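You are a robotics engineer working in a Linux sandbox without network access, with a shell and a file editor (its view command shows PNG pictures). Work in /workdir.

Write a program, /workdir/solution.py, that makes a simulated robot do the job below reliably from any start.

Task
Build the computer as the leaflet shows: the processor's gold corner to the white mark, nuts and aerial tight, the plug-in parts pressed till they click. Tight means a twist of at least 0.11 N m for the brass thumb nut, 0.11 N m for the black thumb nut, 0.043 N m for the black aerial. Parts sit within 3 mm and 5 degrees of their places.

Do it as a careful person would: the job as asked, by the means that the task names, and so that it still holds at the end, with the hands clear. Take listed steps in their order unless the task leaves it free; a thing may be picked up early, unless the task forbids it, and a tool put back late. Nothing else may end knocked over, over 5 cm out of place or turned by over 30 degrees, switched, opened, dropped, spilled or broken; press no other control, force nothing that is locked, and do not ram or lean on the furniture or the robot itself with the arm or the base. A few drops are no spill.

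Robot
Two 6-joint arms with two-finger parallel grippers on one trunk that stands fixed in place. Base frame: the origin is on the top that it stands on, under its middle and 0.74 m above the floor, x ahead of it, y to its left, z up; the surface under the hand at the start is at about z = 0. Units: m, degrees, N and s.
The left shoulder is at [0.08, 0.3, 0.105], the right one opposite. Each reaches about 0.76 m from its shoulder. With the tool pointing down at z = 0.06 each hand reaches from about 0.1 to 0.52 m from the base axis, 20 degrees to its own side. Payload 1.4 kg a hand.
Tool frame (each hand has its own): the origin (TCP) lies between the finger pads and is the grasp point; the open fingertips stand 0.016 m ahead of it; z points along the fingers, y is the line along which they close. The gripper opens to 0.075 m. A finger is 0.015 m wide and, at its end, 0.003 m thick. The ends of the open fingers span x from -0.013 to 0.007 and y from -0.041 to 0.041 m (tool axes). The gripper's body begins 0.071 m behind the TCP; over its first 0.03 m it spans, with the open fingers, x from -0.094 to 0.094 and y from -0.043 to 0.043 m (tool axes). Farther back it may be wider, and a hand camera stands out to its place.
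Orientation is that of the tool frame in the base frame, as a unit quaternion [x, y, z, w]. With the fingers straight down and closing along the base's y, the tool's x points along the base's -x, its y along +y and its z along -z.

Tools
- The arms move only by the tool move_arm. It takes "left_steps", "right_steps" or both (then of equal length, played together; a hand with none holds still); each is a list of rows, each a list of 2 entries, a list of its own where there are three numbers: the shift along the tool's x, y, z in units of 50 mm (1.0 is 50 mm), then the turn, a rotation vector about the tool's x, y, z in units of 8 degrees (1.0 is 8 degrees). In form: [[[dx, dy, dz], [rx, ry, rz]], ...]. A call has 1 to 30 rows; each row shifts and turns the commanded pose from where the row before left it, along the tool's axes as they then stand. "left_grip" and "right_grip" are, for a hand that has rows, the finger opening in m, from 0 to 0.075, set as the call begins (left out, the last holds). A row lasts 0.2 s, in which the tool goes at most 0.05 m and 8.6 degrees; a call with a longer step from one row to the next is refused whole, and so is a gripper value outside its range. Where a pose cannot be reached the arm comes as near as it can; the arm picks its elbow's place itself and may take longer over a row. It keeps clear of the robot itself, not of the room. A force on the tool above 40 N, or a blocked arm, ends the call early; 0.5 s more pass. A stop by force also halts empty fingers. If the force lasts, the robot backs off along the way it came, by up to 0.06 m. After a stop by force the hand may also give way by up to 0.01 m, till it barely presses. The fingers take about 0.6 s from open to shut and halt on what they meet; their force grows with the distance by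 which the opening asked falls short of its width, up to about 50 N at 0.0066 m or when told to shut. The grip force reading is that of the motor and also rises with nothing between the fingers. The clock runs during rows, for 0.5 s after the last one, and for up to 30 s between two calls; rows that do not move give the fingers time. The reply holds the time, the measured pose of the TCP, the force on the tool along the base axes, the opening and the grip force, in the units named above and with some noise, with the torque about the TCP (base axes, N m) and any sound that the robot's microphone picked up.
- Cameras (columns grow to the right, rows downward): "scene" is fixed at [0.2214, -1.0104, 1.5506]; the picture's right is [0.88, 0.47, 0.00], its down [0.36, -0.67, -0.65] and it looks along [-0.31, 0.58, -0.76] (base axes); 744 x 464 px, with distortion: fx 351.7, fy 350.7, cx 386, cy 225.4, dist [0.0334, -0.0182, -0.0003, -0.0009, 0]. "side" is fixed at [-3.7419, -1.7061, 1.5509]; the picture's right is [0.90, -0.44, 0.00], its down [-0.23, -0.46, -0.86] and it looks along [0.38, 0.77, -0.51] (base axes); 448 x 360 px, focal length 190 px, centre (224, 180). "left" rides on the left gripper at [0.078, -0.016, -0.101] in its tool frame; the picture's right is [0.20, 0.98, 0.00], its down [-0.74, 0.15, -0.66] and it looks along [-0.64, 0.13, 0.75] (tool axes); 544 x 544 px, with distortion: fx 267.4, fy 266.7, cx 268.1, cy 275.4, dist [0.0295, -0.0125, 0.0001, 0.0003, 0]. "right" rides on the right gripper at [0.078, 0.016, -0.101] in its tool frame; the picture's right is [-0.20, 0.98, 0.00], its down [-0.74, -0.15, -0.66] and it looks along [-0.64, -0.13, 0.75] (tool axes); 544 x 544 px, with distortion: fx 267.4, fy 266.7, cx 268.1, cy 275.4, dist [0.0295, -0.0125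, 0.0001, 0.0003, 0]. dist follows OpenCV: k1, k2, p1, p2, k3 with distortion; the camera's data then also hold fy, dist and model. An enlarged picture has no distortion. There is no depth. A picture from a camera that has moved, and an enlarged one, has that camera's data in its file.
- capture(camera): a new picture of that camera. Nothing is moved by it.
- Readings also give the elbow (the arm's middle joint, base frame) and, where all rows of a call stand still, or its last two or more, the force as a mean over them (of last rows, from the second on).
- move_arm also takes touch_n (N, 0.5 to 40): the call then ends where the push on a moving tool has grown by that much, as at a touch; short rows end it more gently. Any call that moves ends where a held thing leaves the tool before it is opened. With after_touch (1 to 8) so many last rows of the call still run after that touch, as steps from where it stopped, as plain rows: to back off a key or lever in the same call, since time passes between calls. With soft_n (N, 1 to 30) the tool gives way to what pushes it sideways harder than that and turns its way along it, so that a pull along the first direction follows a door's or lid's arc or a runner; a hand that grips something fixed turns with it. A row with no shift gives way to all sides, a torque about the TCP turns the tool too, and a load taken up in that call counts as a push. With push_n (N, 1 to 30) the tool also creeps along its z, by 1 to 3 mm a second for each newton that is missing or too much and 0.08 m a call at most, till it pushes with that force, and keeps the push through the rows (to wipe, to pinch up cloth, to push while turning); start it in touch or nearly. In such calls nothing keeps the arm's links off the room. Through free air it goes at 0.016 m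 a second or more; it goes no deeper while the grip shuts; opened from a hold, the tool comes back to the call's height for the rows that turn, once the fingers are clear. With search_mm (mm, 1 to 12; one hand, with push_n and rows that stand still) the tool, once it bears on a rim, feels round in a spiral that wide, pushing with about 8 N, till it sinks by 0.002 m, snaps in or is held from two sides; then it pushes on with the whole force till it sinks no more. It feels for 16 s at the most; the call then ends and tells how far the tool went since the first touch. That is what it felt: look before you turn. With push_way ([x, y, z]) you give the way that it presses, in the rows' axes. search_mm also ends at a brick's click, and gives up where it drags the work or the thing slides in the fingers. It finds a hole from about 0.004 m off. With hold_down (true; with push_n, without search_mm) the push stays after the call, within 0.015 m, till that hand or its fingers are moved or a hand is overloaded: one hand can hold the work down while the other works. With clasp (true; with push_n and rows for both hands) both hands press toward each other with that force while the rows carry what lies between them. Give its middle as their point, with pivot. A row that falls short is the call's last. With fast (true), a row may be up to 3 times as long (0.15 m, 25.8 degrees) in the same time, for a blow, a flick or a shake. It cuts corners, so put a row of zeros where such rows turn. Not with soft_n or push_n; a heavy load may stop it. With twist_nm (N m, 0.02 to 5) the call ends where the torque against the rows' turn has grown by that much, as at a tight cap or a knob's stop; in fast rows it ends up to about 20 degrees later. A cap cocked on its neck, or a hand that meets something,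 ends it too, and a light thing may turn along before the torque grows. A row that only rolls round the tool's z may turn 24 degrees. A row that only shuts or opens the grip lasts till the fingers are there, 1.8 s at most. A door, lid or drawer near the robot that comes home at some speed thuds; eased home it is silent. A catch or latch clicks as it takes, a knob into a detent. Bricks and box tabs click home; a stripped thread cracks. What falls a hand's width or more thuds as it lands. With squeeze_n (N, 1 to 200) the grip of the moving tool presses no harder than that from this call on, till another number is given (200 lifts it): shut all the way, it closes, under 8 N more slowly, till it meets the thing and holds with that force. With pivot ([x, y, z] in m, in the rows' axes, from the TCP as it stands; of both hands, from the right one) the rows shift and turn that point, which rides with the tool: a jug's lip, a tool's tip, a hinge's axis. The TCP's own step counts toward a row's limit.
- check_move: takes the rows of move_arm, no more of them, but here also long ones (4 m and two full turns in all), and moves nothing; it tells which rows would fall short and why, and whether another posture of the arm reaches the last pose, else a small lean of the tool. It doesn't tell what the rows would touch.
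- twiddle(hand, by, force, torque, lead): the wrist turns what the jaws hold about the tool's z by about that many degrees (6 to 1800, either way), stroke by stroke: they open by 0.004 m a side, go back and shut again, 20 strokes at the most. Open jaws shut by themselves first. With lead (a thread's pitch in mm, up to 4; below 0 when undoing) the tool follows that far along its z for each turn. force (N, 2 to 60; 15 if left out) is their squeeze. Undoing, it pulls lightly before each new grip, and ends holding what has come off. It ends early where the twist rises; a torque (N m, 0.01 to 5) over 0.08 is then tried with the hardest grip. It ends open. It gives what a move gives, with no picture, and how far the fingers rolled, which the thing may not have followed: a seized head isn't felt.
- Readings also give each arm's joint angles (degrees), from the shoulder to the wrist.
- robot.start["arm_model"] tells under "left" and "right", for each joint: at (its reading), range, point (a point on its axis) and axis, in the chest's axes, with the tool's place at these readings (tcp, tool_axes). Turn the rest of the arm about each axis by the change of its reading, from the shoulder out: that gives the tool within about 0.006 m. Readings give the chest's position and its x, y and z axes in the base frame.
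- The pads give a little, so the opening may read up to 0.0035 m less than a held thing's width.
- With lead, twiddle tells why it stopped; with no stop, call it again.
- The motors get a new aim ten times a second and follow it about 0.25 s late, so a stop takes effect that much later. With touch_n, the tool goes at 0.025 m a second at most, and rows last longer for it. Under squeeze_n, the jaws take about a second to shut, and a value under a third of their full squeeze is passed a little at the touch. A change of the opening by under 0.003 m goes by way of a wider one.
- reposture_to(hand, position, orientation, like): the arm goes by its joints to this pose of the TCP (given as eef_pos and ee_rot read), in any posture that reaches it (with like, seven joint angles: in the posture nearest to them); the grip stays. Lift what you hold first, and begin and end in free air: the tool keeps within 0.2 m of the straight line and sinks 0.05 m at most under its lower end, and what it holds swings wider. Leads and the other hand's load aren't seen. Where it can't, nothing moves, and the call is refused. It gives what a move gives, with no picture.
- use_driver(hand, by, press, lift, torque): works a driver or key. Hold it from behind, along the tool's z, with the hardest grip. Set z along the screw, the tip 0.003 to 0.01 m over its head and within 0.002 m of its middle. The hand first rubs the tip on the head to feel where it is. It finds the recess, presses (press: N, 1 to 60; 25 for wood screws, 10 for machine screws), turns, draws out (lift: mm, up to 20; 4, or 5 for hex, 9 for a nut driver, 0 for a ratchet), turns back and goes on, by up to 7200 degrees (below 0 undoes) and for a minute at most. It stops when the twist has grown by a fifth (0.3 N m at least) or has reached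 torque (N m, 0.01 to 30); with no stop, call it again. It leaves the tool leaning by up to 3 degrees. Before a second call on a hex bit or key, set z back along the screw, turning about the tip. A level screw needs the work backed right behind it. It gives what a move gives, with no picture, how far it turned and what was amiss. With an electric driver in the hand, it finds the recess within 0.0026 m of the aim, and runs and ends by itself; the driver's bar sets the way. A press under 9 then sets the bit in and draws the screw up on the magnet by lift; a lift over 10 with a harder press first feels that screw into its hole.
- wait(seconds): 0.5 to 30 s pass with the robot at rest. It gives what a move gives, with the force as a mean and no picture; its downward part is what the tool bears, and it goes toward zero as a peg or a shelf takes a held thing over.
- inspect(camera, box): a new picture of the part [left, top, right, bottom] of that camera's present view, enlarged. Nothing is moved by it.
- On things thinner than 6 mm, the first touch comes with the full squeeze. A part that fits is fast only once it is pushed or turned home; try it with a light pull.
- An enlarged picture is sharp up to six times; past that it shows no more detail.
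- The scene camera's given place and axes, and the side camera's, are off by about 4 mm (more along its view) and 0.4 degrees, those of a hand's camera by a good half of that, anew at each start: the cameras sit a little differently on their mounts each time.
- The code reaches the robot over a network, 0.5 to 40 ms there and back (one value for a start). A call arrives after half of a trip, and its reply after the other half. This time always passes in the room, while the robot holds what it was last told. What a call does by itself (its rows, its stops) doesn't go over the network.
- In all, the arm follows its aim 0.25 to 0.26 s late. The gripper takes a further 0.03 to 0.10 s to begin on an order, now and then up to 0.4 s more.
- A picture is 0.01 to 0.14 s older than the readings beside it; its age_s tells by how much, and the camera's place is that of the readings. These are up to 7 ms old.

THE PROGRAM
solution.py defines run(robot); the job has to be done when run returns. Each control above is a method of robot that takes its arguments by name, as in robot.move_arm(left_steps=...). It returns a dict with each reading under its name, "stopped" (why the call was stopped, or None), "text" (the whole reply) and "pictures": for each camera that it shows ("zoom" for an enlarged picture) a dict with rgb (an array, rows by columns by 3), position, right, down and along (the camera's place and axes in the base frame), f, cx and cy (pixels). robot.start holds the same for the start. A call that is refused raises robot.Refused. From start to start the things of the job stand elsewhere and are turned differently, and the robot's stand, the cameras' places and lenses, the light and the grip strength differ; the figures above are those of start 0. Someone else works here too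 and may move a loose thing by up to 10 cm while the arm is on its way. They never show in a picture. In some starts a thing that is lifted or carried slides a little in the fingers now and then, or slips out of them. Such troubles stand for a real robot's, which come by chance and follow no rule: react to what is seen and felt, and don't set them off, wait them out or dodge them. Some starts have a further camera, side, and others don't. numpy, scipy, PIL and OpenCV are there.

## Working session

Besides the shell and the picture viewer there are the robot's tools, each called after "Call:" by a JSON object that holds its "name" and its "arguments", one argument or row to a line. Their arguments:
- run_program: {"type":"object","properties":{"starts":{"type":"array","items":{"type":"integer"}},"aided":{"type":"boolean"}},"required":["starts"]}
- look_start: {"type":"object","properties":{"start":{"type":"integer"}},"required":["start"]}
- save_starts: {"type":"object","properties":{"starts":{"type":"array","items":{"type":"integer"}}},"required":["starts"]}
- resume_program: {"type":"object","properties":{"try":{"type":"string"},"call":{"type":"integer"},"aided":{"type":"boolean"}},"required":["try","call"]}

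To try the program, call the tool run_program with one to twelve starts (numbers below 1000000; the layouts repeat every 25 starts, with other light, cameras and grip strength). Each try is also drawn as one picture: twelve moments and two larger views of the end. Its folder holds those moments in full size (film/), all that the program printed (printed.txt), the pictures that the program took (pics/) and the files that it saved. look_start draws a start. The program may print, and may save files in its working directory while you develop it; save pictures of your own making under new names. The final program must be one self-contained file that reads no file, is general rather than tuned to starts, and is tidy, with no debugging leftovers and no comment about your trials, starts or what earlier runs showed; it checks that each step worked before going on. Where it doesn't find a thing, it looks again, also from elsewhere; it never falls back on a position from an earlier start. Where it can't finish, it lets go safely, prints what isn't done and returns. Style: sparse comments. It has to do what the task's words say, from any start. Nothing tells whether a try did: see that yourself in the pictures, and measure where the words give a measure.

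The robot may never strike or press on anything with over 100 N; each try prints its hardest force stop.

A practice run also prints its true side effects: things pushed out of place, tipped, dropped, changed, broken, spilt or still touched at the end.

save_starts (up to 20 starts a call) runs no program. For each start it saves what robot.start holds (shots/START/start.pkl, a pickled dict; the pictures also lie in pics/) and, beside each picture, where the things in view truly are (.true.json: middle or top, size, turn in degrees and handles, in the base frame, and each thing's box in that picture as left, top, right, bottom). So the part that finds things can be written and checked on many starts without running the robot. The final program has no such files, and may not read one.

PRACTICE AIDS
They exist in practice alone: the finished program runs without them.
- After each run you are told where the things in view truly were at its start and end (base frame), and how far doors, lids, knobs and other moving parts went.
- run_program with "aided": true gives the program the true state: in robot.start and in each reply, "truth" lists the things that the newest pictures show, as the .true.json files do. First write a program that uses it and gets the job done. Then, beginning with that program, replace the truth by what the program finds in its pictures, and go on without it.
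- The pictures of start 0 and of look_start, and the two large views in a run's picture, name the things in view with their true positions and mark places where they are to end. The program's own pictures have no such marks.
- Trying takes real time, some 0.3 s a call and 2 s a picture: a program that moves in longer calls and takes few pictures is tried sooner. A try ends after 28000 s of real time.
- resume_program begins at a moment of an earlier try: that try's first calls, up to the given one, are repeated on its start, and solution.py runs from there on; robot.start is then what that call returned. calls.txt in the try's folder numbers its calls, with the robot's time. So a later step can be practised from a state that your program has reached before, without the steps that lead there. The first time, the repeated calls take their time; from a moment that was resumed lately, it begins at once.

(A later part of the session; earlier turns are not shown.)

View /workdir/tmp/a.png

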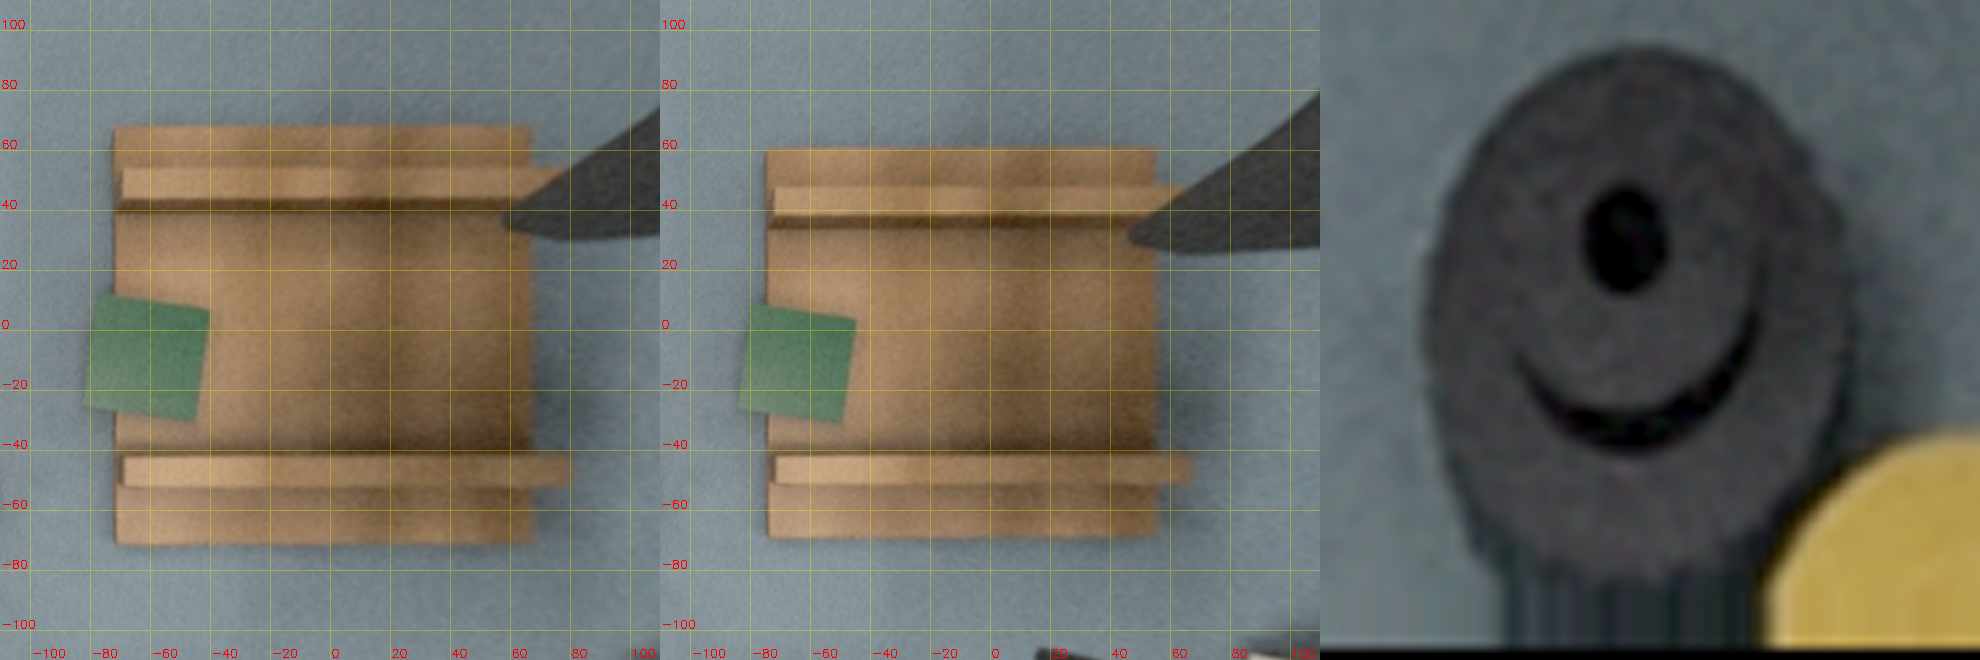

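```bash
cd /workdir && wc -l src/*.py dev/*.py && cat src/a_geo.py src/b_shape.py
```

```text
    93 src/a_geo.py
   162 src/b_shape.py
   151 src/c_things.py
   234 src/d_vision.py
    91 src/d_vision2.py
   127 src/e_chain.py
   259 src/f_arm.py
   135 src/g_scene.py
   283 src/h_work.py
   147 src/i_screw.py
    74 src/j_job.py
     4 dev/_e.py
    30 dev/base0.py
   109 dev/base1.py
    25 dev/build.py
    12 dev/cover.py
    14 dev/ed.py
    34 dev/errfit.py
    40 dev/errfit2.py
    50 dev/errfit3.py
    29 dev/g_board.py
    30 dev/g_finger.py
    26 dev/g_frame.py
    36 dev/g_parts.py
    33 dev/g_stand.py
   155 dev/gb.py
    30 dev/kin0.py
    15 dev/lint.py
    60 dev/logger.py
    18 dev/mont.py
    17 dev/obs.py
    10 dev/pr.py
     9 dev/t1.py
    18 dev/t2.py
    12 dev/t3.py
    11 dev/t4.py
    17 dev/t_choose.py
    20 dev/t_fit.py
    12 dev/t_hunt.py
    12 dev/t_survey.py
   258 dev/u.py
    50 dev/x_drop.py
    39 dev/x_nut.py
     3 dev/x_opts.py
    22 dev/x_self.py
  3016 total
"""Builds the spare PC of the leaflet with two arms, guided by the hand cameras."""
import contextlib
import dataclasses
import functools
import itertools

import cv2
import numpy as np
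from scipy.spatial.transform import Rotation

MM = 0.001
DEG = np.pi / 180
UP = np.array([0.0, 0.0, 1.0])
DOWN = np.diag([-1.0, 1.0, -1.0])
PINCH = np.array([0.0, 0.0, 0.008])


# ---------------------------------------------------------------- poses

def rot(vector):
    return cv2.Rodrigues(np.asarray(vector, float))[0]


def rotvec(matrix):
    return Rotation.from_matrix(matrix[:3, :3]).as_rotvec()


def pose(position=(0, 0, 0), rotation=None):
    result = np.eye(4)
    result[:3, 3] = position
    if rotation is not None:
        result[:3, :3] = rotation
    return result


def at(x=0.0, y=0.0, z=0.0, yaw=0.0):
    """A pose from millimetres and degrees."""
    return pose(np.array([x, y, z]) * MM, rot(UP * yaw * DEG))


def raised(t, height):
    return at(z=height) @ t


def hand_pose(x, y, z, yaw, lean=0.0):
    """The tool with the middle of its fingertips at x, y, z, leaning its camera's side down."""
    return at(x, y, z, yaw) @ pose(rotation=rot([0, -lean * DEG, 0]) @ DOWN) @ pose(-PINCH)


def inv(t):
    return pose(-t[:3, :3].T @ t[:3, 3], t[:3, :3].T)


def apply(t, points):
    return np.asarray(points) @ t[:3, :3].T + t[:3, 3]


def nudged(t, twist):
    """The pose t, shifted and turned in its own axes."""
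    return t @ pose(twist[:3], rot(twist[3:]))


def twist_between(a, b):
    step = inv(a) @ b
    return np.r_[step[:3, 3], rotvec(step)]


def yaw_of(t):
    return np.arctan2(-t[0, 1], t[1, 1]) / DEG


def wrap(angle, period=360.0):
    return (angle + period / 2) % period - period / 2


def unit(v):
    return v / np.maximum(np.linalg.norm(v, axis=-1, keepdims=True), 1e-12)


def evenly(items, count):
    return items[((np.arange(count) + 0.5) * len(items) / count).astype(int)]


def spread(x, y, z, roll, pitch, yaw):
    """The information matrix of a pose known to so many millimetres and degrees."""
    return np.diag(np.r_[np.array([x, y, z]) * MM, np.array([roll, pitch, yaw]) * DEG] ** -2.0)


def about(centre, place, info):
    """An information matrix that is given in the pose centre's axes, for a thing at place."""
    turn, shift = (inv(centre) @ place)[:3, :3], (inv(centre) @ place)[:3, 3]
    carried = np.block([[turn, np.cross(shift, turn.T).T], [np.zeros((3, 3)), turn]])
    return carried.T @ info @ carried


# ---------------------------------------------------------------- shapes

class Shape:
    """Edges and solids of a rigid thing, given in millimetres in its own frame."""

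    def __init__(self, spacing=2.0):
        self.spacing = spacing
        self.points = np.zeros((0, 3))
        self.tangents = np.zeros((0, 3))
        self.radii = np.zeros(0)
        self.boxes = []
        self.rods = []
        self.paint = []
        self.tint = self.body = None

    def add(self, points, tangents, radii=0.0):
        self.points = np.vstack([self.points, points * MM])
        self.tangents = np.vstack([self.tangents, np.broadcast_to(unit(tangents), points.shape)])
        self.radii = np.r_[self.radii, np.broadcast_to(radii, len(points)) * MM]
        return self

    def fractions(self, length):
        count = max(2, int(length / self.spacing + 0.37))
        return (np.arange(count) + 0.5) / count

    def line(self, a, b):
        a, b = np.array(a, float), np.array(b, float)
        return self.add(a + np.outer(self.fractions(np.linalg.norm(b - a)), b - a), b - a)

    def loop(self, corners):
        for a, b in zip(corners, corners[1:] + corners[:1]):
            self.line(a, b)
        return self

    def rect(self, x, y, dx, dy, z):
        return self.loop([(x + i * dx / 2, y + j * dy / 2, z) for i, j in ((-1, -1), (1, -1), (1, 1), (-1, 1))])

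    def circle(self, x, y, radius, z):
        angle = 2 * np.pi * self.fractions(max(2 * np.pi * radius, 12 * self.spacing))
        c, s = np.cos(angle), np.sin(angle)
        return self.add(np.c_[x + radius * c, y + radius * s, z + 0 * c], np.c_[-s, c, 0 * c])

    def solid(self, x, y, dx, dy, z0, z1):
        self.boxes.append(np.array([[x - dx / 2, y - dy / 2, z0], [x + dx / 2, y + dy / 2, z1]]) * MM)
        return self

    def cage(self, x, y, dx, dy, z0, z1):
        self.rect(x, y, dx, dy, z0).rect(x, y, dx, dy, z1)
        if z1 - z0 > 3:
            for cx in (x - dx / 2, x + dx / 2):
                for cy in (y - dy / 2, y + dy / 2):
                    self.line((cx, cy, z0), (cx, cy, z1))
        return self

    def box(self, *extent):
        return self.cage(*extent).solid(*extent)

    def well(self, x, y, dx, dy, wall, z0, z1):
        """Four walls round an opening of dx by dy."""
        self.cage(x, y, dx + 2 * wall, dy + 2 * wall, z0, z1).rect(x, y, dx, dy, z1)
        for side in (-0.5, 0.5):
            self.solid(x + side * (dx + wall), y, wall, dy + 2 * wall, z0, z1)
            self.solid(x, y + side * (dy + wall), dx + 2 * wall, wall, z0, z1)
        return self

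    def flanks(self, x, y, r0, r1, z0, z1):
        part = self.fractions(z1 - z0)
        for side in (-1, 1):
            self.add(np.c_[x + 0 * part, y + 0 * part, z0 + (z1 - z0) * part], UP, side * (r0 + (r1 - r0) * part))
        self.rods.append(np.array([x, y, min(r0, r1), z0, z1]) * MM)
        return self

    def rod(self, x, y, radius, z0, z1):
        return self.flanks(x, y, radius, radius, z0, z1).circle(x, y, radius, z0).circle(x, y, radius, z1)

    def painted(self, colour, x, y, dx, dy, z):
        """A level patch that is warm in colour (yellow to red), plain or dark."""
        grid = np.mgrid[-0.5:0.5:5j, -0.5:0.5:5j].reshape(2, -1).T * (dx, dy) + (x, y)
        self.paint.append((colour, np.c_[grid, np.full(len(grid), z)] * MM))
        return self

    def tinted(self, tint):
        """Gives what there is of the shape so far a range of hue, saturation and brightness."""
        self.tint, self.body = tint, self.centre + 0.7 * (evenly(self.points, 8) - self.centre)
        return self

    @property
    def centre(self):
        return (self.points.min(0) + self.points.max(0)) / 2

    @property
    def radius(self):
        return np.linalg.norm(self.points - self.centre, axis=1).max()

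    def edges(self, eye):
        """Edge points as seen from eye, where the flanks of round things are outlines."""
        flat = (eye - self.points) * [1, 1, 0]
        toward = unit(flat)
        sine = np.clip(self.radii / np.maximum(np.linalg.norm(flat, axis=1), 1e-9), -1, 1)[:, None]
        return self.points + self.radii[:, None] * (toward * sine + np.cross(UP, toward) * np.sqrt(1 - sine ** 2))

    def hides(self, eye, points, margin):
        """Which points lie behind the solids, these being grown by margin."""
        ray = points - eye
        ray[np.abs(ray) < 1e-9] = 1e-9
        hidden = np.zeros(len(points), bool)
        for low, high in self.boxes:
            a, b = (low - margin - eye) / ray, (high + margin - eye) / ray
            hidden |= np.minimum(a, b).max(1).clip(0) < np.minimum(np.maximum(a, b).min(1), 1)
        length = (ray[:, :2] ** 2).sum(1)
        for x, y, radius, z0, z1 in self.rods:
            start = eye[:2] - (x, y)
            middle = -(ray[:, :2] @ start) / length
            half = np.sqrt(np.maximum(middle ** 2 - (start @ start - (radius + margin) ** 2) / length, 0))
            a, b = (z0 - margin - eye[2]) / ray[:, 2], (z1 + margin - eye[2]) / ray[:, 2]
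            hidden |= np.maximum(middle - half, np.minimum(a, b)).clip(0) < np.minimum(middle + half, np.maximum(a, b)).clip(None, 1)
        return hidden

    def distance(self, points):
        """How far the nearest of the points is from the solids."""
        nearest = 1.0
        for low, high in self.boxes:
            nearest = min(nearest, gap(np.maximum(low - points, points - high)))
        for x, y, radius, z0, z1 in self.rods:
            aside = np.hypot(points[:, 0] - x, points[:, 1] - y) - radius
            nearest = min(nearest, gap(np.c_[aside, np.maximum(z0 - points[:, 2], points[:, 2] - z1)]))
        return nearest


def gap(outside):
    return float((np.linalg.norm(outside.clip(0), axis=1) + outside.max(1).clip(None, 0)).min())


class Thing:
    """A rigid thing that rests on its base: another thing, a hand, or with None the table."""

    def __init__(self, name, shape, height=0.0, weight=0.0, base=None, local=None):
        self.name, self.shape, self.height, self.weight = name, shape, height, weight
        self.base, self.local = base, local

    @property
    def place(self):
        if self.base is None:
            return self.local
        return None if self.base.place is None else self.base.place @ self.local

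    def put(self, place, base=None):
        self.base, self.local = base, place if base is None else inv(base.place) @ place


def clearance(points, things):
    """The gap in millimetres between the points and the things, up to 30."""
    nearest = 30 * MM
    for thing in things:
        local = apply(inv(thing.place), points)
        low, high = thing.shape.points.min(0), thing.shape.points.max(0)
        local = local[np.all((local > low - nearest) & (local < high + nearest), axis=1)]
        if len(local):
            nearest = min(nearest, max(thing.shape.distance(local), 0))
    return nearest / MM
```

```bash
cd /workdir && cat src/c_things.py
```

```text
# ---------------------------------------------------------------- the things

def finger_shape(opening):
    """The outline of the fingers as their own camera sees it, in the tool frame."""
    shape = Shape(1.5)
    for side in (-1, 1):
        for chain in (((6.8, 2.67, 15.25), (7.33, 7.32, -13), (8.4, 19.44, -45)),
                      ((6.8, 0.25, 15.25), (-5.96, 0.25, 14.9), (-26.74, 0.25, -13), (-43.1, 1.73, -30))):
            corners = [(x, side * (opening / MM / 2 + y), z) for x, y, z in chain]
            for a, b in zip(corners, corners[1:]):
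                shape.line(a, b)
    return shape


def finger_blocks(opening):
    """Convex pieces of both fingers, each as its eight corners in the tool frame."""
    sections = ((15.5, -6, 7, 2.8), (-13, -27, 7.5, 7.5), (-45, -58, 9, 20), (-70, -82, 10, 30))
    rings = [[np.array([(x, side * (opening / MM / 2 + y), z) for x in (back, front) for y in (0, thick)]) * MM
              for z, back, front, thick in sections] for side in (-1, 1)]
    return [np.vstack(pair) for ring in rings for pair in zip(ring, ring[1:])]


@functools.lru_cache
def hand_points(opening):
    """Points all over the hand and its camera, in the tool frame."""
    def fill(corners, counts):
        weights = [np.c_[1 - part, part] for part in map(lambda n: np.linspace(0, 1, n), counts)]
        return np.einsum("ai,bj,ck,ijkd->abcd", *weights, corners.reshape(2, 2, 2, 3)).reshape(-1, 3)

    points = [fill(block, (10, 7, 2)) for block in finger_blocks(opening)]
    for xs, ys, zs in (((-45, 12), (-45, 45), (-71, -100)), ((-90, -45), (-30, 30), (-71, -130)),
                       ((72, 100), (-30, 30), (-97, -125))):
        points.append(fill(np.array([(x, y, z) for x in xs for y in ys for z in zs]) * MM, (7, 9, 3)))
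    return np.vstack(points)


BOARD_HOLES = ((-77, 77), (77, -77), (77, 77), (-60, -77))
RED, ORANGE, GOLD = ((-12, 0.55, 0), (13, 1, 9)), ((12, 0.6, 0), (29, 1, 9)), ((36, 0.5, 0), (75, 1, 9))
GREEN, GREY, BLACK = ((95, 0.3, 0), (165, 1, 9)), ((-30, 0, 0), (330, 0.14, 9)), ((-30, 0, 0), (330, 0.45, 0.55))


def fixture_shape():
    """The robot's own pole and the feet of its arms."""
    shape = Shape(20).rod(0, 0, 52, 0, 500)
    for y in (-300, 300):
        shape.rod(60, y, 50, 0, 145).box(20, y, 100, 180, 0, 55)
    return shape


def support_shape(part):
    """The block or rest on which a part lies."""
    side = min(np.ptp(part.shape.points[:, 0]) / MM + 24, 150)
    return Shape(20).box(0, 0, side, side, 0, part.height - 2)


def frame_shape():
    shape = Shape(3).rect(0, 0, 199.5, 299.5, -0.4).solid(0, 0, 199, 299, -8, -0.6).painted("plain", 0, 50, 100, 100, 0)
    for x in (-80, -42):
        shape.well(x, -98, 13.1, 73.5, 1.5, 0, 23.7)
    shape.well(42, -98, 98.2, 58.2, 1.9, 0, 11.5)
    shape.spacing = 1.5
    for (x, y), top in zip(BOARD_HOLES, (23, 23, 15, 15)):
        shape.flanks(x, y + 55, 4.2, 4.2, 0, 9.5).flanks(x, y + 55, 1.95, 1.95, 10, top)
    return shape


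def board_shape():
    shape = Shape(2.5).rect(0, 0, 170, 170, 0).solid(0, 0, 170, 170, -1.6, 0).tinted(GREEN)
    for x, y in BOARD_HOLES:
        shape.circle(x, y, 2.65, 0)
    for x, y, dx, dy in ((-40, 71, 12, 12), (-18, 71, 14, 8), (-50, -12, 10, 10), (30, -12, 16, 8), (0, -73, 40, 8)):
        shape.rect(x, y, dx + 0.5, dy + 0.5, 0.6)
    shape.loop([(-34.1, 62.3, 0), (-19.7, 62.3, 0), (-34.1, 47.9, 0)])
    shape.box(0, 28, 43.7, 43.7, 0, 5.4).rect(0, 28, 32.3, 32.3, 5.5).painted("warm", 0, 28, 26, 26, 5.5)
    for x in (-43, 43):
        shape.rod(x, 28, 3.4, 0, 36.8).flanks(x, 28, 1.85, 1.85, 37, 52)
    for y in (-30, -55):
        shape.box(4, y, 139.7, 8.4, 0, 6)
    shape.box(-76, 8, 8.3, 46.8, 0, 9).box(72, 16, 23.4, 61.7, 0, 23.5).box(72, 30, 11.3, 18.7, 23.5, 32.8)
    for k in range(5):
        shape.circle(4 + 9 * k, 74.1, 2.75, 7.6)
    return shape.flanks(72, -2, 2.85, 2.85, 28, 34)


def processor_shape():
    shape = Shape(1.2).rect(0, 0, 38, 38, 0.1).solid(0, 0, 38, 38, 0, 0.1).rect(0, 0, 35.7, 35.7, 3.3).solid(0, 0, 35.7, 35.7, 0, 3.3)
    shape.spacing = 0.6
    shape.tinted(GREY).loop([(-2.9, 17.65, 3.8), (-17.65, 2.9, 3.8), (-17.65, 17.65, 3.8)])
    return shape.painted("warm", -13.5, 13.5, 5, 5, 4).painted("plain", 5, -5, 20, 20, 4)


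def sink_shape():
    shape = Shape(1.5).box(0, 0, 56, 56, 3.4, 32).solid(0, 0, 40, 40, 0, 3).tinted(GREY).painted("plain", 0, 0, 50, 50, 32)
    for x in (-1, 1):
        shape.rect(x * 40.45, 0, 24.9, 21.4, 32).solid(x * 40.45, 0, 24.9, 21.4, 28, 32).circle(x * 43, 0, 2.95, 32)
        for y in (-1, 1):
            shape.flanks(x * 23.5, y * 23.5, 1.65, 1.65, 33, 38)
    return shape


def fan_shape():
    shape = Shape(1.5).box(0, 0, 55.9, 55.9, 0.4, 15).circle(0, 0, 26.1, 15).circle(0, 0, 10.4, 15)
    for x in (-23.4, 23.4):
        shape.circle(x, -23.4, 2.1, 15).circle(x, 23.4, 2.1, 15)
    return shape.tinted(GREY).painted("plain", 0, 0, 50, 50, 15)


def supply_shape():
    shape = Shape(2).box(0, 0, 94.1, 54.1, 0, 43.8).tinted(BLACK).rect(-26.1, 0, 28.7, 41.8, 45).circle(19.2, 0, 20.6, 45)
    return shape.painted("warm", -26, 0, 22, 34, 45).painted("plain", 20, 0, 40, 40, 45)


def nut_shape(tint):
    shape = Shape(0.8).rod(0, 0, 10.55, 5.1, 15).tinted(tint).circle(0, 0, 2.25, 15).rod(0, 0, 5.6, 0, 5.1).circle(0, 0, 2.4, 0)
    return shape.painted("warm" if tint is GOLD else "dark", 0, 0, 12, 12, 15)


def stand_shape():
    shape = Shape(2.5).rect(0, 0, 169.7, 169.7, 7.3).solid(0, 0, 169.7, 169.7, 0, 7.3).painted("warm", -79, 0, 5, 156, 8)
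    for y in (66, 30):
        shape.well(0, y, 134.5, 8.2, 3.75, 8, 26)
    for x in (24, 66):
        shape.well(x, -38, 11.6, 72, 3.7, 8, 24)
    return shape.well(-64, -12, 6.4, 13.8, 3.65, 8, 16).well(-16, -38, 2.8, 42, 3.7, 8, 18.5)


def memory_shape():
    return Shape(1.5).box(0, 0, 126.9, 6.6, 8, 33.6).tinted(RED).box(0, 0, 133, 1.7, 0, 31)


def disk_shape():
    shape = Shape(2).box(0, 0, 9.6, 70, 0, 100).tinted(GREY).line((-4.8, -27, 70.7), (-4.8, 27, 70.7))
    return shape.loop([(-4.8, -27, 40.9), (-4.8, 27, 40.9), (-4.8, 27, 90.8), (-4.8, -27, 90.8)])


def card_shape():
    shape = Shape(2).box(0, -1.4, 1.6, 93.1, 11.3, 62).tinted(GREEN).box(0, 0, 1.6, 40, 0, 11.3)
    return shape.box(-4.8, -2.45, 8, 34.3, 28.1, 59.8).box(-7.25, 36, 12.9, 19.8, 23, 39.8).box(-7.25, 36, 12.9, 19.8, 41, 58.7)


def stick_shape():
    return Shape(1).box(0, 0, 7.75, 17.55, 12.1, 51.5).tinted(ORANGE).box(0, 0, 4.5, 12, 0, 12.1)


def aerial_shape():
    shape = Shape(1.5).rod(0, 0, 7.2, 0.6, 18.6)
    for k in range(4):
        shape.flanks(0, 0, 6.55 - 0.71 * k, 5.84 - 0.71 * k, 18 + 19.25 * k, 37.25 + 19.25 * k)
    return shape.circle(0, 0, 3, 99).tinted(BLACK)
```

```bash
cd /workdir && cat src/e_chain.py src/f_arm.py
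```

```text
# ---------------------------------------------------------------- kinematics

MOVING_JOINTS = [0, 1, 3, 4, 5, 6]
STIFFNESS = np.array([80.0, 80.0, 80.0, 10.0, 10.0, 10.0])


class Chain:
    """One arm's joints, as the robot describes them."""

    def __init__(self, model, chest):
        self.home = np.array(model["at"])[MOVING_JOINTS] * DEG
        self.limits = np.array(model["range"])[MOVING_JOINTS] * DEG
        self.points = np.array(model["point"])[MOVING_JOINTS] + chest
        self.axes = unit(np.array(model["axis"])[MOVING_JOINTS])
        self.tool = pose(np.array(model["tcp"]) + chest, Rotation.from_matrix(np.array(model["tool_axes"]).T).as_matrix())

    def links(self, joints):
        """The tool's pose, and each joint's axis and point."""
        moved, axes, points = np.eye(4), [], []
        for axis, point, angle in zip(self.axes, self.points, joints - self.home):
            axes.append(moved[:3, :3] @ axis)
            points.append(apply(moved, point))
            turn = rot(axis * angle)
            moved = moved @ pose(point - turn @ point, turn)
        return moved @ self.tool, np.array(axes), np.array(points)

    def forward(self, joints):
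        return self.links(joints)[0]

    def jacobian(self, joints):
        tool, axes, points = self.links(joints)
        return np.vstack([np.cross(axes, tool[:3, 3] - points).T, axes.T])

    def inverse(self, target, seed=None):
        joints = self.home.copy() if seed is None else seed.copy()
        for _ in range(30):
            tool, axes, points = self.links(joints)
            error = np.r_[target[:3, 3] - tool[:3, 3], cv2.Rodrigues(target[:3, :3] @ tool[:3, :3].T)[0].ravel()]
            if np.abs(error).max() < 2e-5:
                return wrap(joints, 2 * np.pi)
            jacobian = np.vstack([np.cross(axes, tool[:3, 3] - points).T, axes.T])
            step = jacobian.T @ np.linalg.solve(jacobian @ jacobian.T + 1e-6 * np.eye(6), error)
            joints = joints + step * min(1, 0.3 / np.abs(step).max())
        return None

    def margin(self, joints):
        """Degrees to the nearest joint limit or to a stretched elbow."""
        return min((joints - self.limits[:, 0]).min(), (self.limits[:, 1] - joints).min(), (joints[2] - 26 * DEG) / 2) / DEG


class Calibration:
    """Learns from sights of still things how the true tool pose differs from the motors' readings."""

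    DOUBT = np.r_[np.array([0.5, 0.5, 0.5, 1.8, 1.8, 1.8, 0.3, 0.3, 0.1, 0.2, 0.2]) * DEG, np.full(3, 1.5 * MM)]
    SAG = np.r_[np.array([0, 0.4, 0.3, -0.6, 0, 0, 0, -1.0, 0, 0, 0]) * DEG, np.zeros(3)]
    PLAY = np.linalg.inv(spread(0.5, 0.5, 0.5, 0.17, 0.17, 0.17))

    def __init__(self, chain):
        self.chain = chain
        self.errors = self.SAG.copy()
        self.origin = np.eye(4)
        self.base = self.base_for(self.errors)
        self.marks = {}
        self.sights = []

    def base_for(self, errors):
        tilt = rot(errors[6:9])
        at_home = self.chain.forward(self.chain.home + errors[:6])[:3, 3]
        return self.origin @ pose(self.chain.tool[:3, 3] - tilt @ at_home + errors[11:], tilt)

    def flange(self):
        return pose(rotation=rot([*self.errors[9:11], 0]))

    def tool(self, joints):
        return self.base @ self.chain.forward(joints + self.errors[:6]) @ self.flange()

    def joints(self, tool, seed=None):
        found = self.chain.inverse(inv(self.base) @ tool @ inv(self.flange()), seed)
        return None if found is None else found - self.errors[:6]

    def add(self, name, place, prior, joints, seen, info):
        """Takes in that the thing near place was seen at this pose in the tool frame."""
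        self.marks.setdefault(name, [place, place, prior])
        self.sights.append((name, joints, seen, np.linalg.inv(info + spread(20, 20, 20, 5, 5, 5))))
        for _ in range(2):
            self.improve()

    def agree(self, name, place):
        """Takes over the other arm's idea of where a thing stands."""
        self.origin = place @ inv(self.marks[name][0]) @ self.origin
        self.marks[name][:2] = place, place
        self.base = self.base_for(self.errors)

    def improve(self):
        count, names = len(self.errors), list(self.marks)
        normal, pull = np.zeros((count + 6 * len(names),) * 2), np.zeros(count + 6 * len(names))
        normal[:count, :count] = np.diag(self.DOUBT ** -2)
        pull[:count] = (self.SAG - self.errors) / self.DOUBT ** 2
        spans = {name: slice(count + 6 * k, count + 6 * k + 6) for k, name in enumerate(names)}
        for name, (place, anchor, prior) in self.marks.items():
            normal[spans[name], spans[name]] = prior
            pull[spans[name]] = prior @ twist_between(place, anchor)
        at_home = self.chain.jacobian(self.chain.home)[:3]
        for name, joints, seen, doubt in self.sights:
            place, tool = self.marks[name][0], self.tool(joints)
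            measured = place @ inv(seen)
            miss = np.r_[measured[:3, 3] - tool[:3, 3], rotvec(measured[:3, :3] @ tool[:3, :3].T)]
            carried = np.block([[place[:3, :3], np.cross(place[:3, :3].T, tool[:3, 3] - place[:3, 3]).T],
                                [np.zeros((3, 3)), place[:3, :3]]])
            slope = np.zeros((6, len(pull)))
            slope[:, :6] = self.chain.jacobian(joints)
            slope[:3, :6] -= at_home
            slope[:, 6:9] = np.vstack([np.cross(np.eye(3), tool[:3, 3] - self.chain.tool[:3, 3]).T, np.eye(3)])
            slope[3:, 9:11] = tool[:3, :2]
            slope[:3, 11:count] = np.eye(3)
            slope[:, spans[name]] = -carried
            weight = np.linalg.inv(carried @ doubt @ carried.T + self.PLAY)
            weight /= 1 + miss @ weight @ miss / 100
            normal += slope.T @ weight @ slope
            pull += slope.T @ weight @ miss
        step = np.linalg.solve(normal, pull)
        self.errors = self.errors + step[:count]
        self.base = self.base_for(self.errors)
        for name, mark in self.marks.items():
            mark[0] = nudged(mark[0], step[spans[name]])


# ---------------------------------------------------------------- arms

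SLACK = np.array([0.6, 0.6, 0.08]) * DEG
DRAG = 1.0


class Trouble(Exception):
    """A step did not go as it should."""


class Arm:
    def __init__(self, robot, side, things):
        self.robot, self.side, self.things = robot, side, things
        self.outward = 1 if side == "left" else -1
        self.chain = Chain(robot.start["arm_model"][side], np.array(robot.start["chest position"]))
        self.calibration = Calibration(self.chain)
        self.shift = np.eye(4)
        self.trim = np.zeros(6)
        self.heard = ""
        self.parked = False
        self.absorb(robot.start)
        self.command = self.joints.copy()
        picture = robot.start["pictures"][side]
        axes = Rotation.from_matrix(np.array([picture["right"], picture["down"], picture["along"]]).T)
        self.mount = inv(self.chain.forward(self.joints)) @ pose(picture["position"], axes.as_matrix())
        self.lens = View(picture, np.eye(4))

    def absorb(self, reply):
        reading = pose(reply[f"{self.side}_eef_pos"], Rotation.from_quat(reply[f"{self.side}_ee_rot"]).as_matrix())
        rounded = np.array(reply[f"{self.side}_joint angles"])[MOVING_JOINTS] * DEG
        exact = self.chain.inverse(reading, rounded)
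        self.joints = rounded if exact is None else exact
        self.opening = reply[f"{self.side}_opening"]
        self.force = np.array(reply[f"{self.side}_contact_force"])
        self.torque = np.array(reply[f"{self.side}_ft_torque"])
        self.heard += reply.get("text", "")
        self.refresh()

    def refresh(self):
        self.place = self.shift @ self.calibration.tool(self.joints)

    def load(self):
        return [thing for thing in self.things if thing.base is self]

    def surroundings(self, *without):
        return [thing for thing in self.things if thing.place is not None and thing.base is not self and thing not in without]

    def solve(self, tool, seed=None):
        joints = self.calibration.joints(inv(self.shift) @ tool, seed)
        return joints if joints is not None and self.chain.margin(joints) > 0 else None

    def eased(self, tool):
        """Joint angles for a pose, with the tool leaning outward as far as that takes."""
        axis = unit(np.cross(tool[:3, 3] - self.chain.points[0], UP))
        for lean in range(0, 75, 3):
            joints = self.solve(pose(tool[:3, 3], rot(axis * lean * DEG) @ tool[:3, :3]))
            if joints is not None and self.chain.margin(joints) > 1.5:
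                return joints
        return None

    def between(self, stations, pace, swing=7):
        """Joint angles through the stations, at most pace millimetres and swing degrees a row."""
        path = []
        for a, b in zip(stations, stations[1:]):
            speed = max(np.linalg.norm(self.chain.jacobian(joints)[:3] @ (b - a)) for joints in (a, (a + b) / 2, b))
            turn = max(np.linalg.norm(self.chain.jacobian(joints)[3:] @ (b - a)) for joints in (a, b))
            count = int(max(speed / MM / pace, turn / DEG / swing, np.abs(b - a).max() / DEG / (1.3 * swing))) + 1
            path += [a + (b - a) * (k + 1) / count for k in range(count)]
        return path

    def rows(self, path):
        poses = [self.chain.forward(joints) for joints in [self.command, *path]]
        steps = [twist_between(a, b) for a, b in zip(poses, poses[1:])]
        return {f"{self.side}_steps": [[(step[:3] / 0.05).round(6).tolist(), (step[3:] / DEG / 8).round(6).tolist()] for step in steps]}

    def allows(self, stations):
        """Whether the arm stays clear of the robot itself on its way through the stations."""
        path = self.between([self.command, *stations], 40, 20)
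        path = path[::-1 - len(path) // 30][::-1]
        return "would meet" not in self.robot.check_move(**self.rows(path))["text"]

    def send(self, stations, pace=30, rest=2, grip=None, **options):
        """Commands the joints through the stations."""
        path = self.between([self.command, *stations], pace, 21 if options.get("fast") else 7)
        path += [[self.command, *stations][-1]] * rest
        if grip is not None:
            options[f"{self.side}_grip"] = float(np.clip(grip * MM, 0, 0.075))
        while path:
            reply = self.robot.move_arm(**self.rows(path[:30]), **options)
            self.command, path = path[:30][-1], path[30:]
            self.absorb(reply)
            if reply["stopped"] or "out of reach" in reply["text"]:
                self.regain()
                path[:1] = self.between([self.command, *path[:1]], pace)
            for part in self.load():
                if self.opening < 3 * MM:
                    part.base = part.local = None
                    raise Trouble(f"the {part.name} slipped out of the fingers")
            if reply["stopped"] and (self.load() or "left the tool" not in reply["stopped"]):
                raise Trouble(f"the {self.side} arm was stopped")

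    def regain(self):
        """Makes the commanded pose known again after a stop."""
        self.command, reading = self.joints, self.chain.forward(self.joints)
        with contextlib.suppress(self.robot.Refused):
            self.absorb(self.robot.reposture_to(hand=self.side, position=reading[:3, 3].tolist(),
                                                orientation=Rotation.from_matrix(reading[:3, :3]).as_quat().tolist(),
                                                like=np.insert(self.joints / DEG, 2, 0).tolist()))

    def go(self, *tools, **options):
        """Moves in straight lines through the poses."""
        stations, last = [], self.shift @ self.calibration.tool(self.command - self.trim)
        for tool in tools:
            step = twist_between(last, tool)
            count = int(max(np.linalg.norm(step[:3]) / (10 * MM), np.linalg.norm(step[3:]) / (6.8 * DEG))) + 1
            for k in range(count):
                stations.append(self.solve(nudged(last, step * (k + 1) / count), (stations or [self.command])[-1]))
                if stations[-1] is None:
                    raise Trouble(f"the {self.side} arm cannot reach that far")
            last = tool
        self.send([joints + self.trim for joints in stations], **options)

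    def grip(self, opening, **options):
        self.send([], rest=5, grip=opening, **options)

    def climb(self, joints, height, straight=False):
        """Joint angles on the way up to a height, which unless straight bends away from the arm's own foot."""
        tool, stations = self.shift @ self.calibration.tool(joints), [joints]
        start, outward = tool[2, 3] / MM, (tool[:2, 3] - self.chain.points[0, :2]) / MM
        if start < height:
            for level in np.linspace(start, height, int((height - start) / 20) + 2)[1:]:
                aside = 0 if straight else np.clip(2 * (level - max(start, 60)), 0, max(190 - np.linalg.norm(outward), 0))
                stations.append(self.eased(at(*unit(outward) * aside, level - start) @ tool))
        return [station for station in stations if station is not None]

    def travel(self, tool, grip=None):
        """Goes up, over whatever is in the way, and down to the pose."""
        self.shift = np.eye(4)
        self.refresh()
        goal = self.solve(tool)
        goal = self.eased(tool) if goal is None else goal
        if goal is None:
            raise Trouble(f"the {self.side} arm cannot reach that far")
        points = np.vstack([hand_points(0.075)[::3], *(apply(part.local, part.shape.points) for part in self.load())])
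        for height in (90, 120, 150, 180, 220, 260):
            up, down = self.climb(self.joints, height), self.climb(goal, height)
            swept = np.vstack([apply(self.calibration.tool(joints), points) for joints in self.between([up[-1], down[-1]], 20)])
            if (swept[:, 2].min() > 60 * MM and clearance(swept, self.surroundings()) > 22
                    and self.allows([*up, down[-1]])):
                break
        self.trim = self.sag(goal) + self.strain(goal, -DRAG, PINCH)
        self.parked = False
        legs = [(up[1:], 0, None), (down[::-1], 3, grip)] if grip and up[1:] else [(up[1:] + down[::-1], 3, grip)]
        for stations, rest, opening in legs:
            self.send([joints + self.trim for joints in stations], rest=rest, grip=opening)

    def strain(self, joints, force, point):
        """The offsets of the joints' commands that exert an upward force at a point in the tool's axes."""
        lever = self.chain.forward(joints)[:3, :3] @ point
        return self.chain.jacobian(joints).T @ np.r_[UP, np.cross(lever, UP)] * force / STIFFNESS

    def sag(self, joints):
        return sum((self.strain(joints, part.weight, part.local[:3, 3]) for part in self.load()), np.zeros(6))

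    def steer(self, tool, point, free=True):
        """Trims the command so that a point in the tool's axes comes to rest where it would with the tool at this pose."""
        miss = apply(tool, point) - apply(self.place, point)
        turn = rotvec(tool[:3, :3] @ self.place[:3, :3].T)
        turn = (turn - turn.clip(-SLACK, SLACK)) * [free, free, 1]
        wanted = np.r_[miss.clip(-4 * MM, 4 * MM) * [1, 1, 0.8 * free] - np.cross(turn, self.place[:3, :3] @ point), turn]
        self.trim = (self.trim + 0.7 * np.linalg.solve(self.chain.jacobian(self.joints), wanted)).clip(-5 * DEG, 5 * DEG)
        return miss / MM

    def settle(self, tool, point, heights, free=True):
        """Comes down to a pose in small steps, which keeps the joints' friction on one side; returns the last miss."""
        for height in heights:
            self.go(raised(tool, height), pace=6, rest=1)
            miss = self.steer(raised(tool, height), point, free)
            note("  settle", height, -miss, -rotvec(tool[:3, :3] @ self.place[:3, :3].T) / DEG, self.force)
            if not free and miss[2] < -2:
                break
        return miss

    def arrive(self, tool, point, tolerance):
        """Comes to rest at a pose, as nearly as it can; returns the miss."""
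        miss = self.settle(tool, point, [0])
        for _ in range(7):
            if np.abs(miss).max() < tolerance:
                break
            if miss[2] > tolerance:
                self.go(raised(tool, 7), pace=6, rest=0)
            miss = self.settle(tool, point, [0])
        return np.abs(miss).max()

    def above(self, tool, point):
        return (apply(self.place, point) - apply(tool, point))[2] / MM

    def press(self, tool, point, force):
        """Pushes straight down at a point in the tool's axes; returns how far that stays above its place."""
        joints = self.solve(raised(tool, self.above(tool, point)), self.joints)
        self.send([joints + self.trim + self.strain(joints, -force, point)], pace=4, rest=1)
        note("  press", force, (apply(self.place, point) - apply(tool, point)) / MM, -rotvec(tool[:3, :3] @ self.place[:3, :3].T) / DEG, self.force)
        return self.above(tool, point)

    def look(self, points=None, box=None):
        """A view from the hand's camera, enlarged round the points if any are given."""
        camera = self.place @ self.mount
        if points is not None:
            size = len(self.lens.rgb)
            pixels = self.lens.pixels(apply(inv(camera), points)).clip(0, size)
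            half = np.clip(np.ptp(pixels, axis=0).max() / 2 + 25, 60, size / 2)
            middle = np.clip((pixels.min(0) + pixels.max(0)) / 2, half, size - half)
            box = np.r_[middle - half, middle + half].round().tolist() if half < 0.4 * size else None
        if box is None:
            view = View(self.robot.capture(camera=self.side)["pictures"][self.side], camera)
        else:
            view = View(self.robot.inspect(camera=self.side, box=box)["pictures"]["zoom"], camera)
        view.mask_hand(self.mount, self.opening)
        view.arm, view.joints = self, self.joints
        return view

    def learn(self, view, thing, fit):
        """Improves the calibration by a sight of a thing that stands level and still."""
        level = at(*fit.place[:2, 3] / MM, thing.height, yaw_of(fit.place))
        self.calibration.add(thing.name, level, spread(30, 30, 1, 0.1, 0.1, 10), view.joints,
                             self.mount @ inv(view.camera) @ fit.place, fit.info)
        self.refresh()

    def calibrate_mount(self):
        self.grip(60)
        view = View(self.robot.inspect(camera=self.side, box=[170, 190, 370, 390])["pictures"]["zoom"], np.eye(4))
        fit = fit_edges([view], finger_shape(self.opening), inv(self.mount), spread(2, 2, 2, 0.25, 0.25, 0.25), 7)
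        if fit.share > 0.4:
            self.mount = inv(fit.place)

    def viewpoint(self, point, distance, yaw, lean):
        """The tool's pose that puts a point in the part of the picture which the fingers leave free."""
        tool = hand_pose(0, 0, 0, yaw, lean)
        for _ in range(3):
            tool[:3, 3] = point - tool[:3, :3] @ apply(self.mount, unit(np.array([0, -0.5, 1])) * distance * MM)
            joints = self.eased(tool)
            tool = tool if joints is None else self.shift @ self.calibration.tool(joints)
        return tool

    def radius(self, point):
        return np.linalg.norm((point - self.chain.points[0])[:2]) / MM

    def bearing(self, point):
        return np.arctan2(*(point - self.chain.points[0])[1::-1]) / DEG

    def polar(self, radius, bearing, height, lean=0, twist=0):
        return pose(self.chain.points[0] * [1, 1, 0], rot(UP * bearing * DEG)) @ hand_pose(radius, 0, height, twist, lean)

    def park(self):
        if not self.parked:
            self.travel(self.polar(200, 40 * self.outward, 200, 12))
        self.parked = True
```

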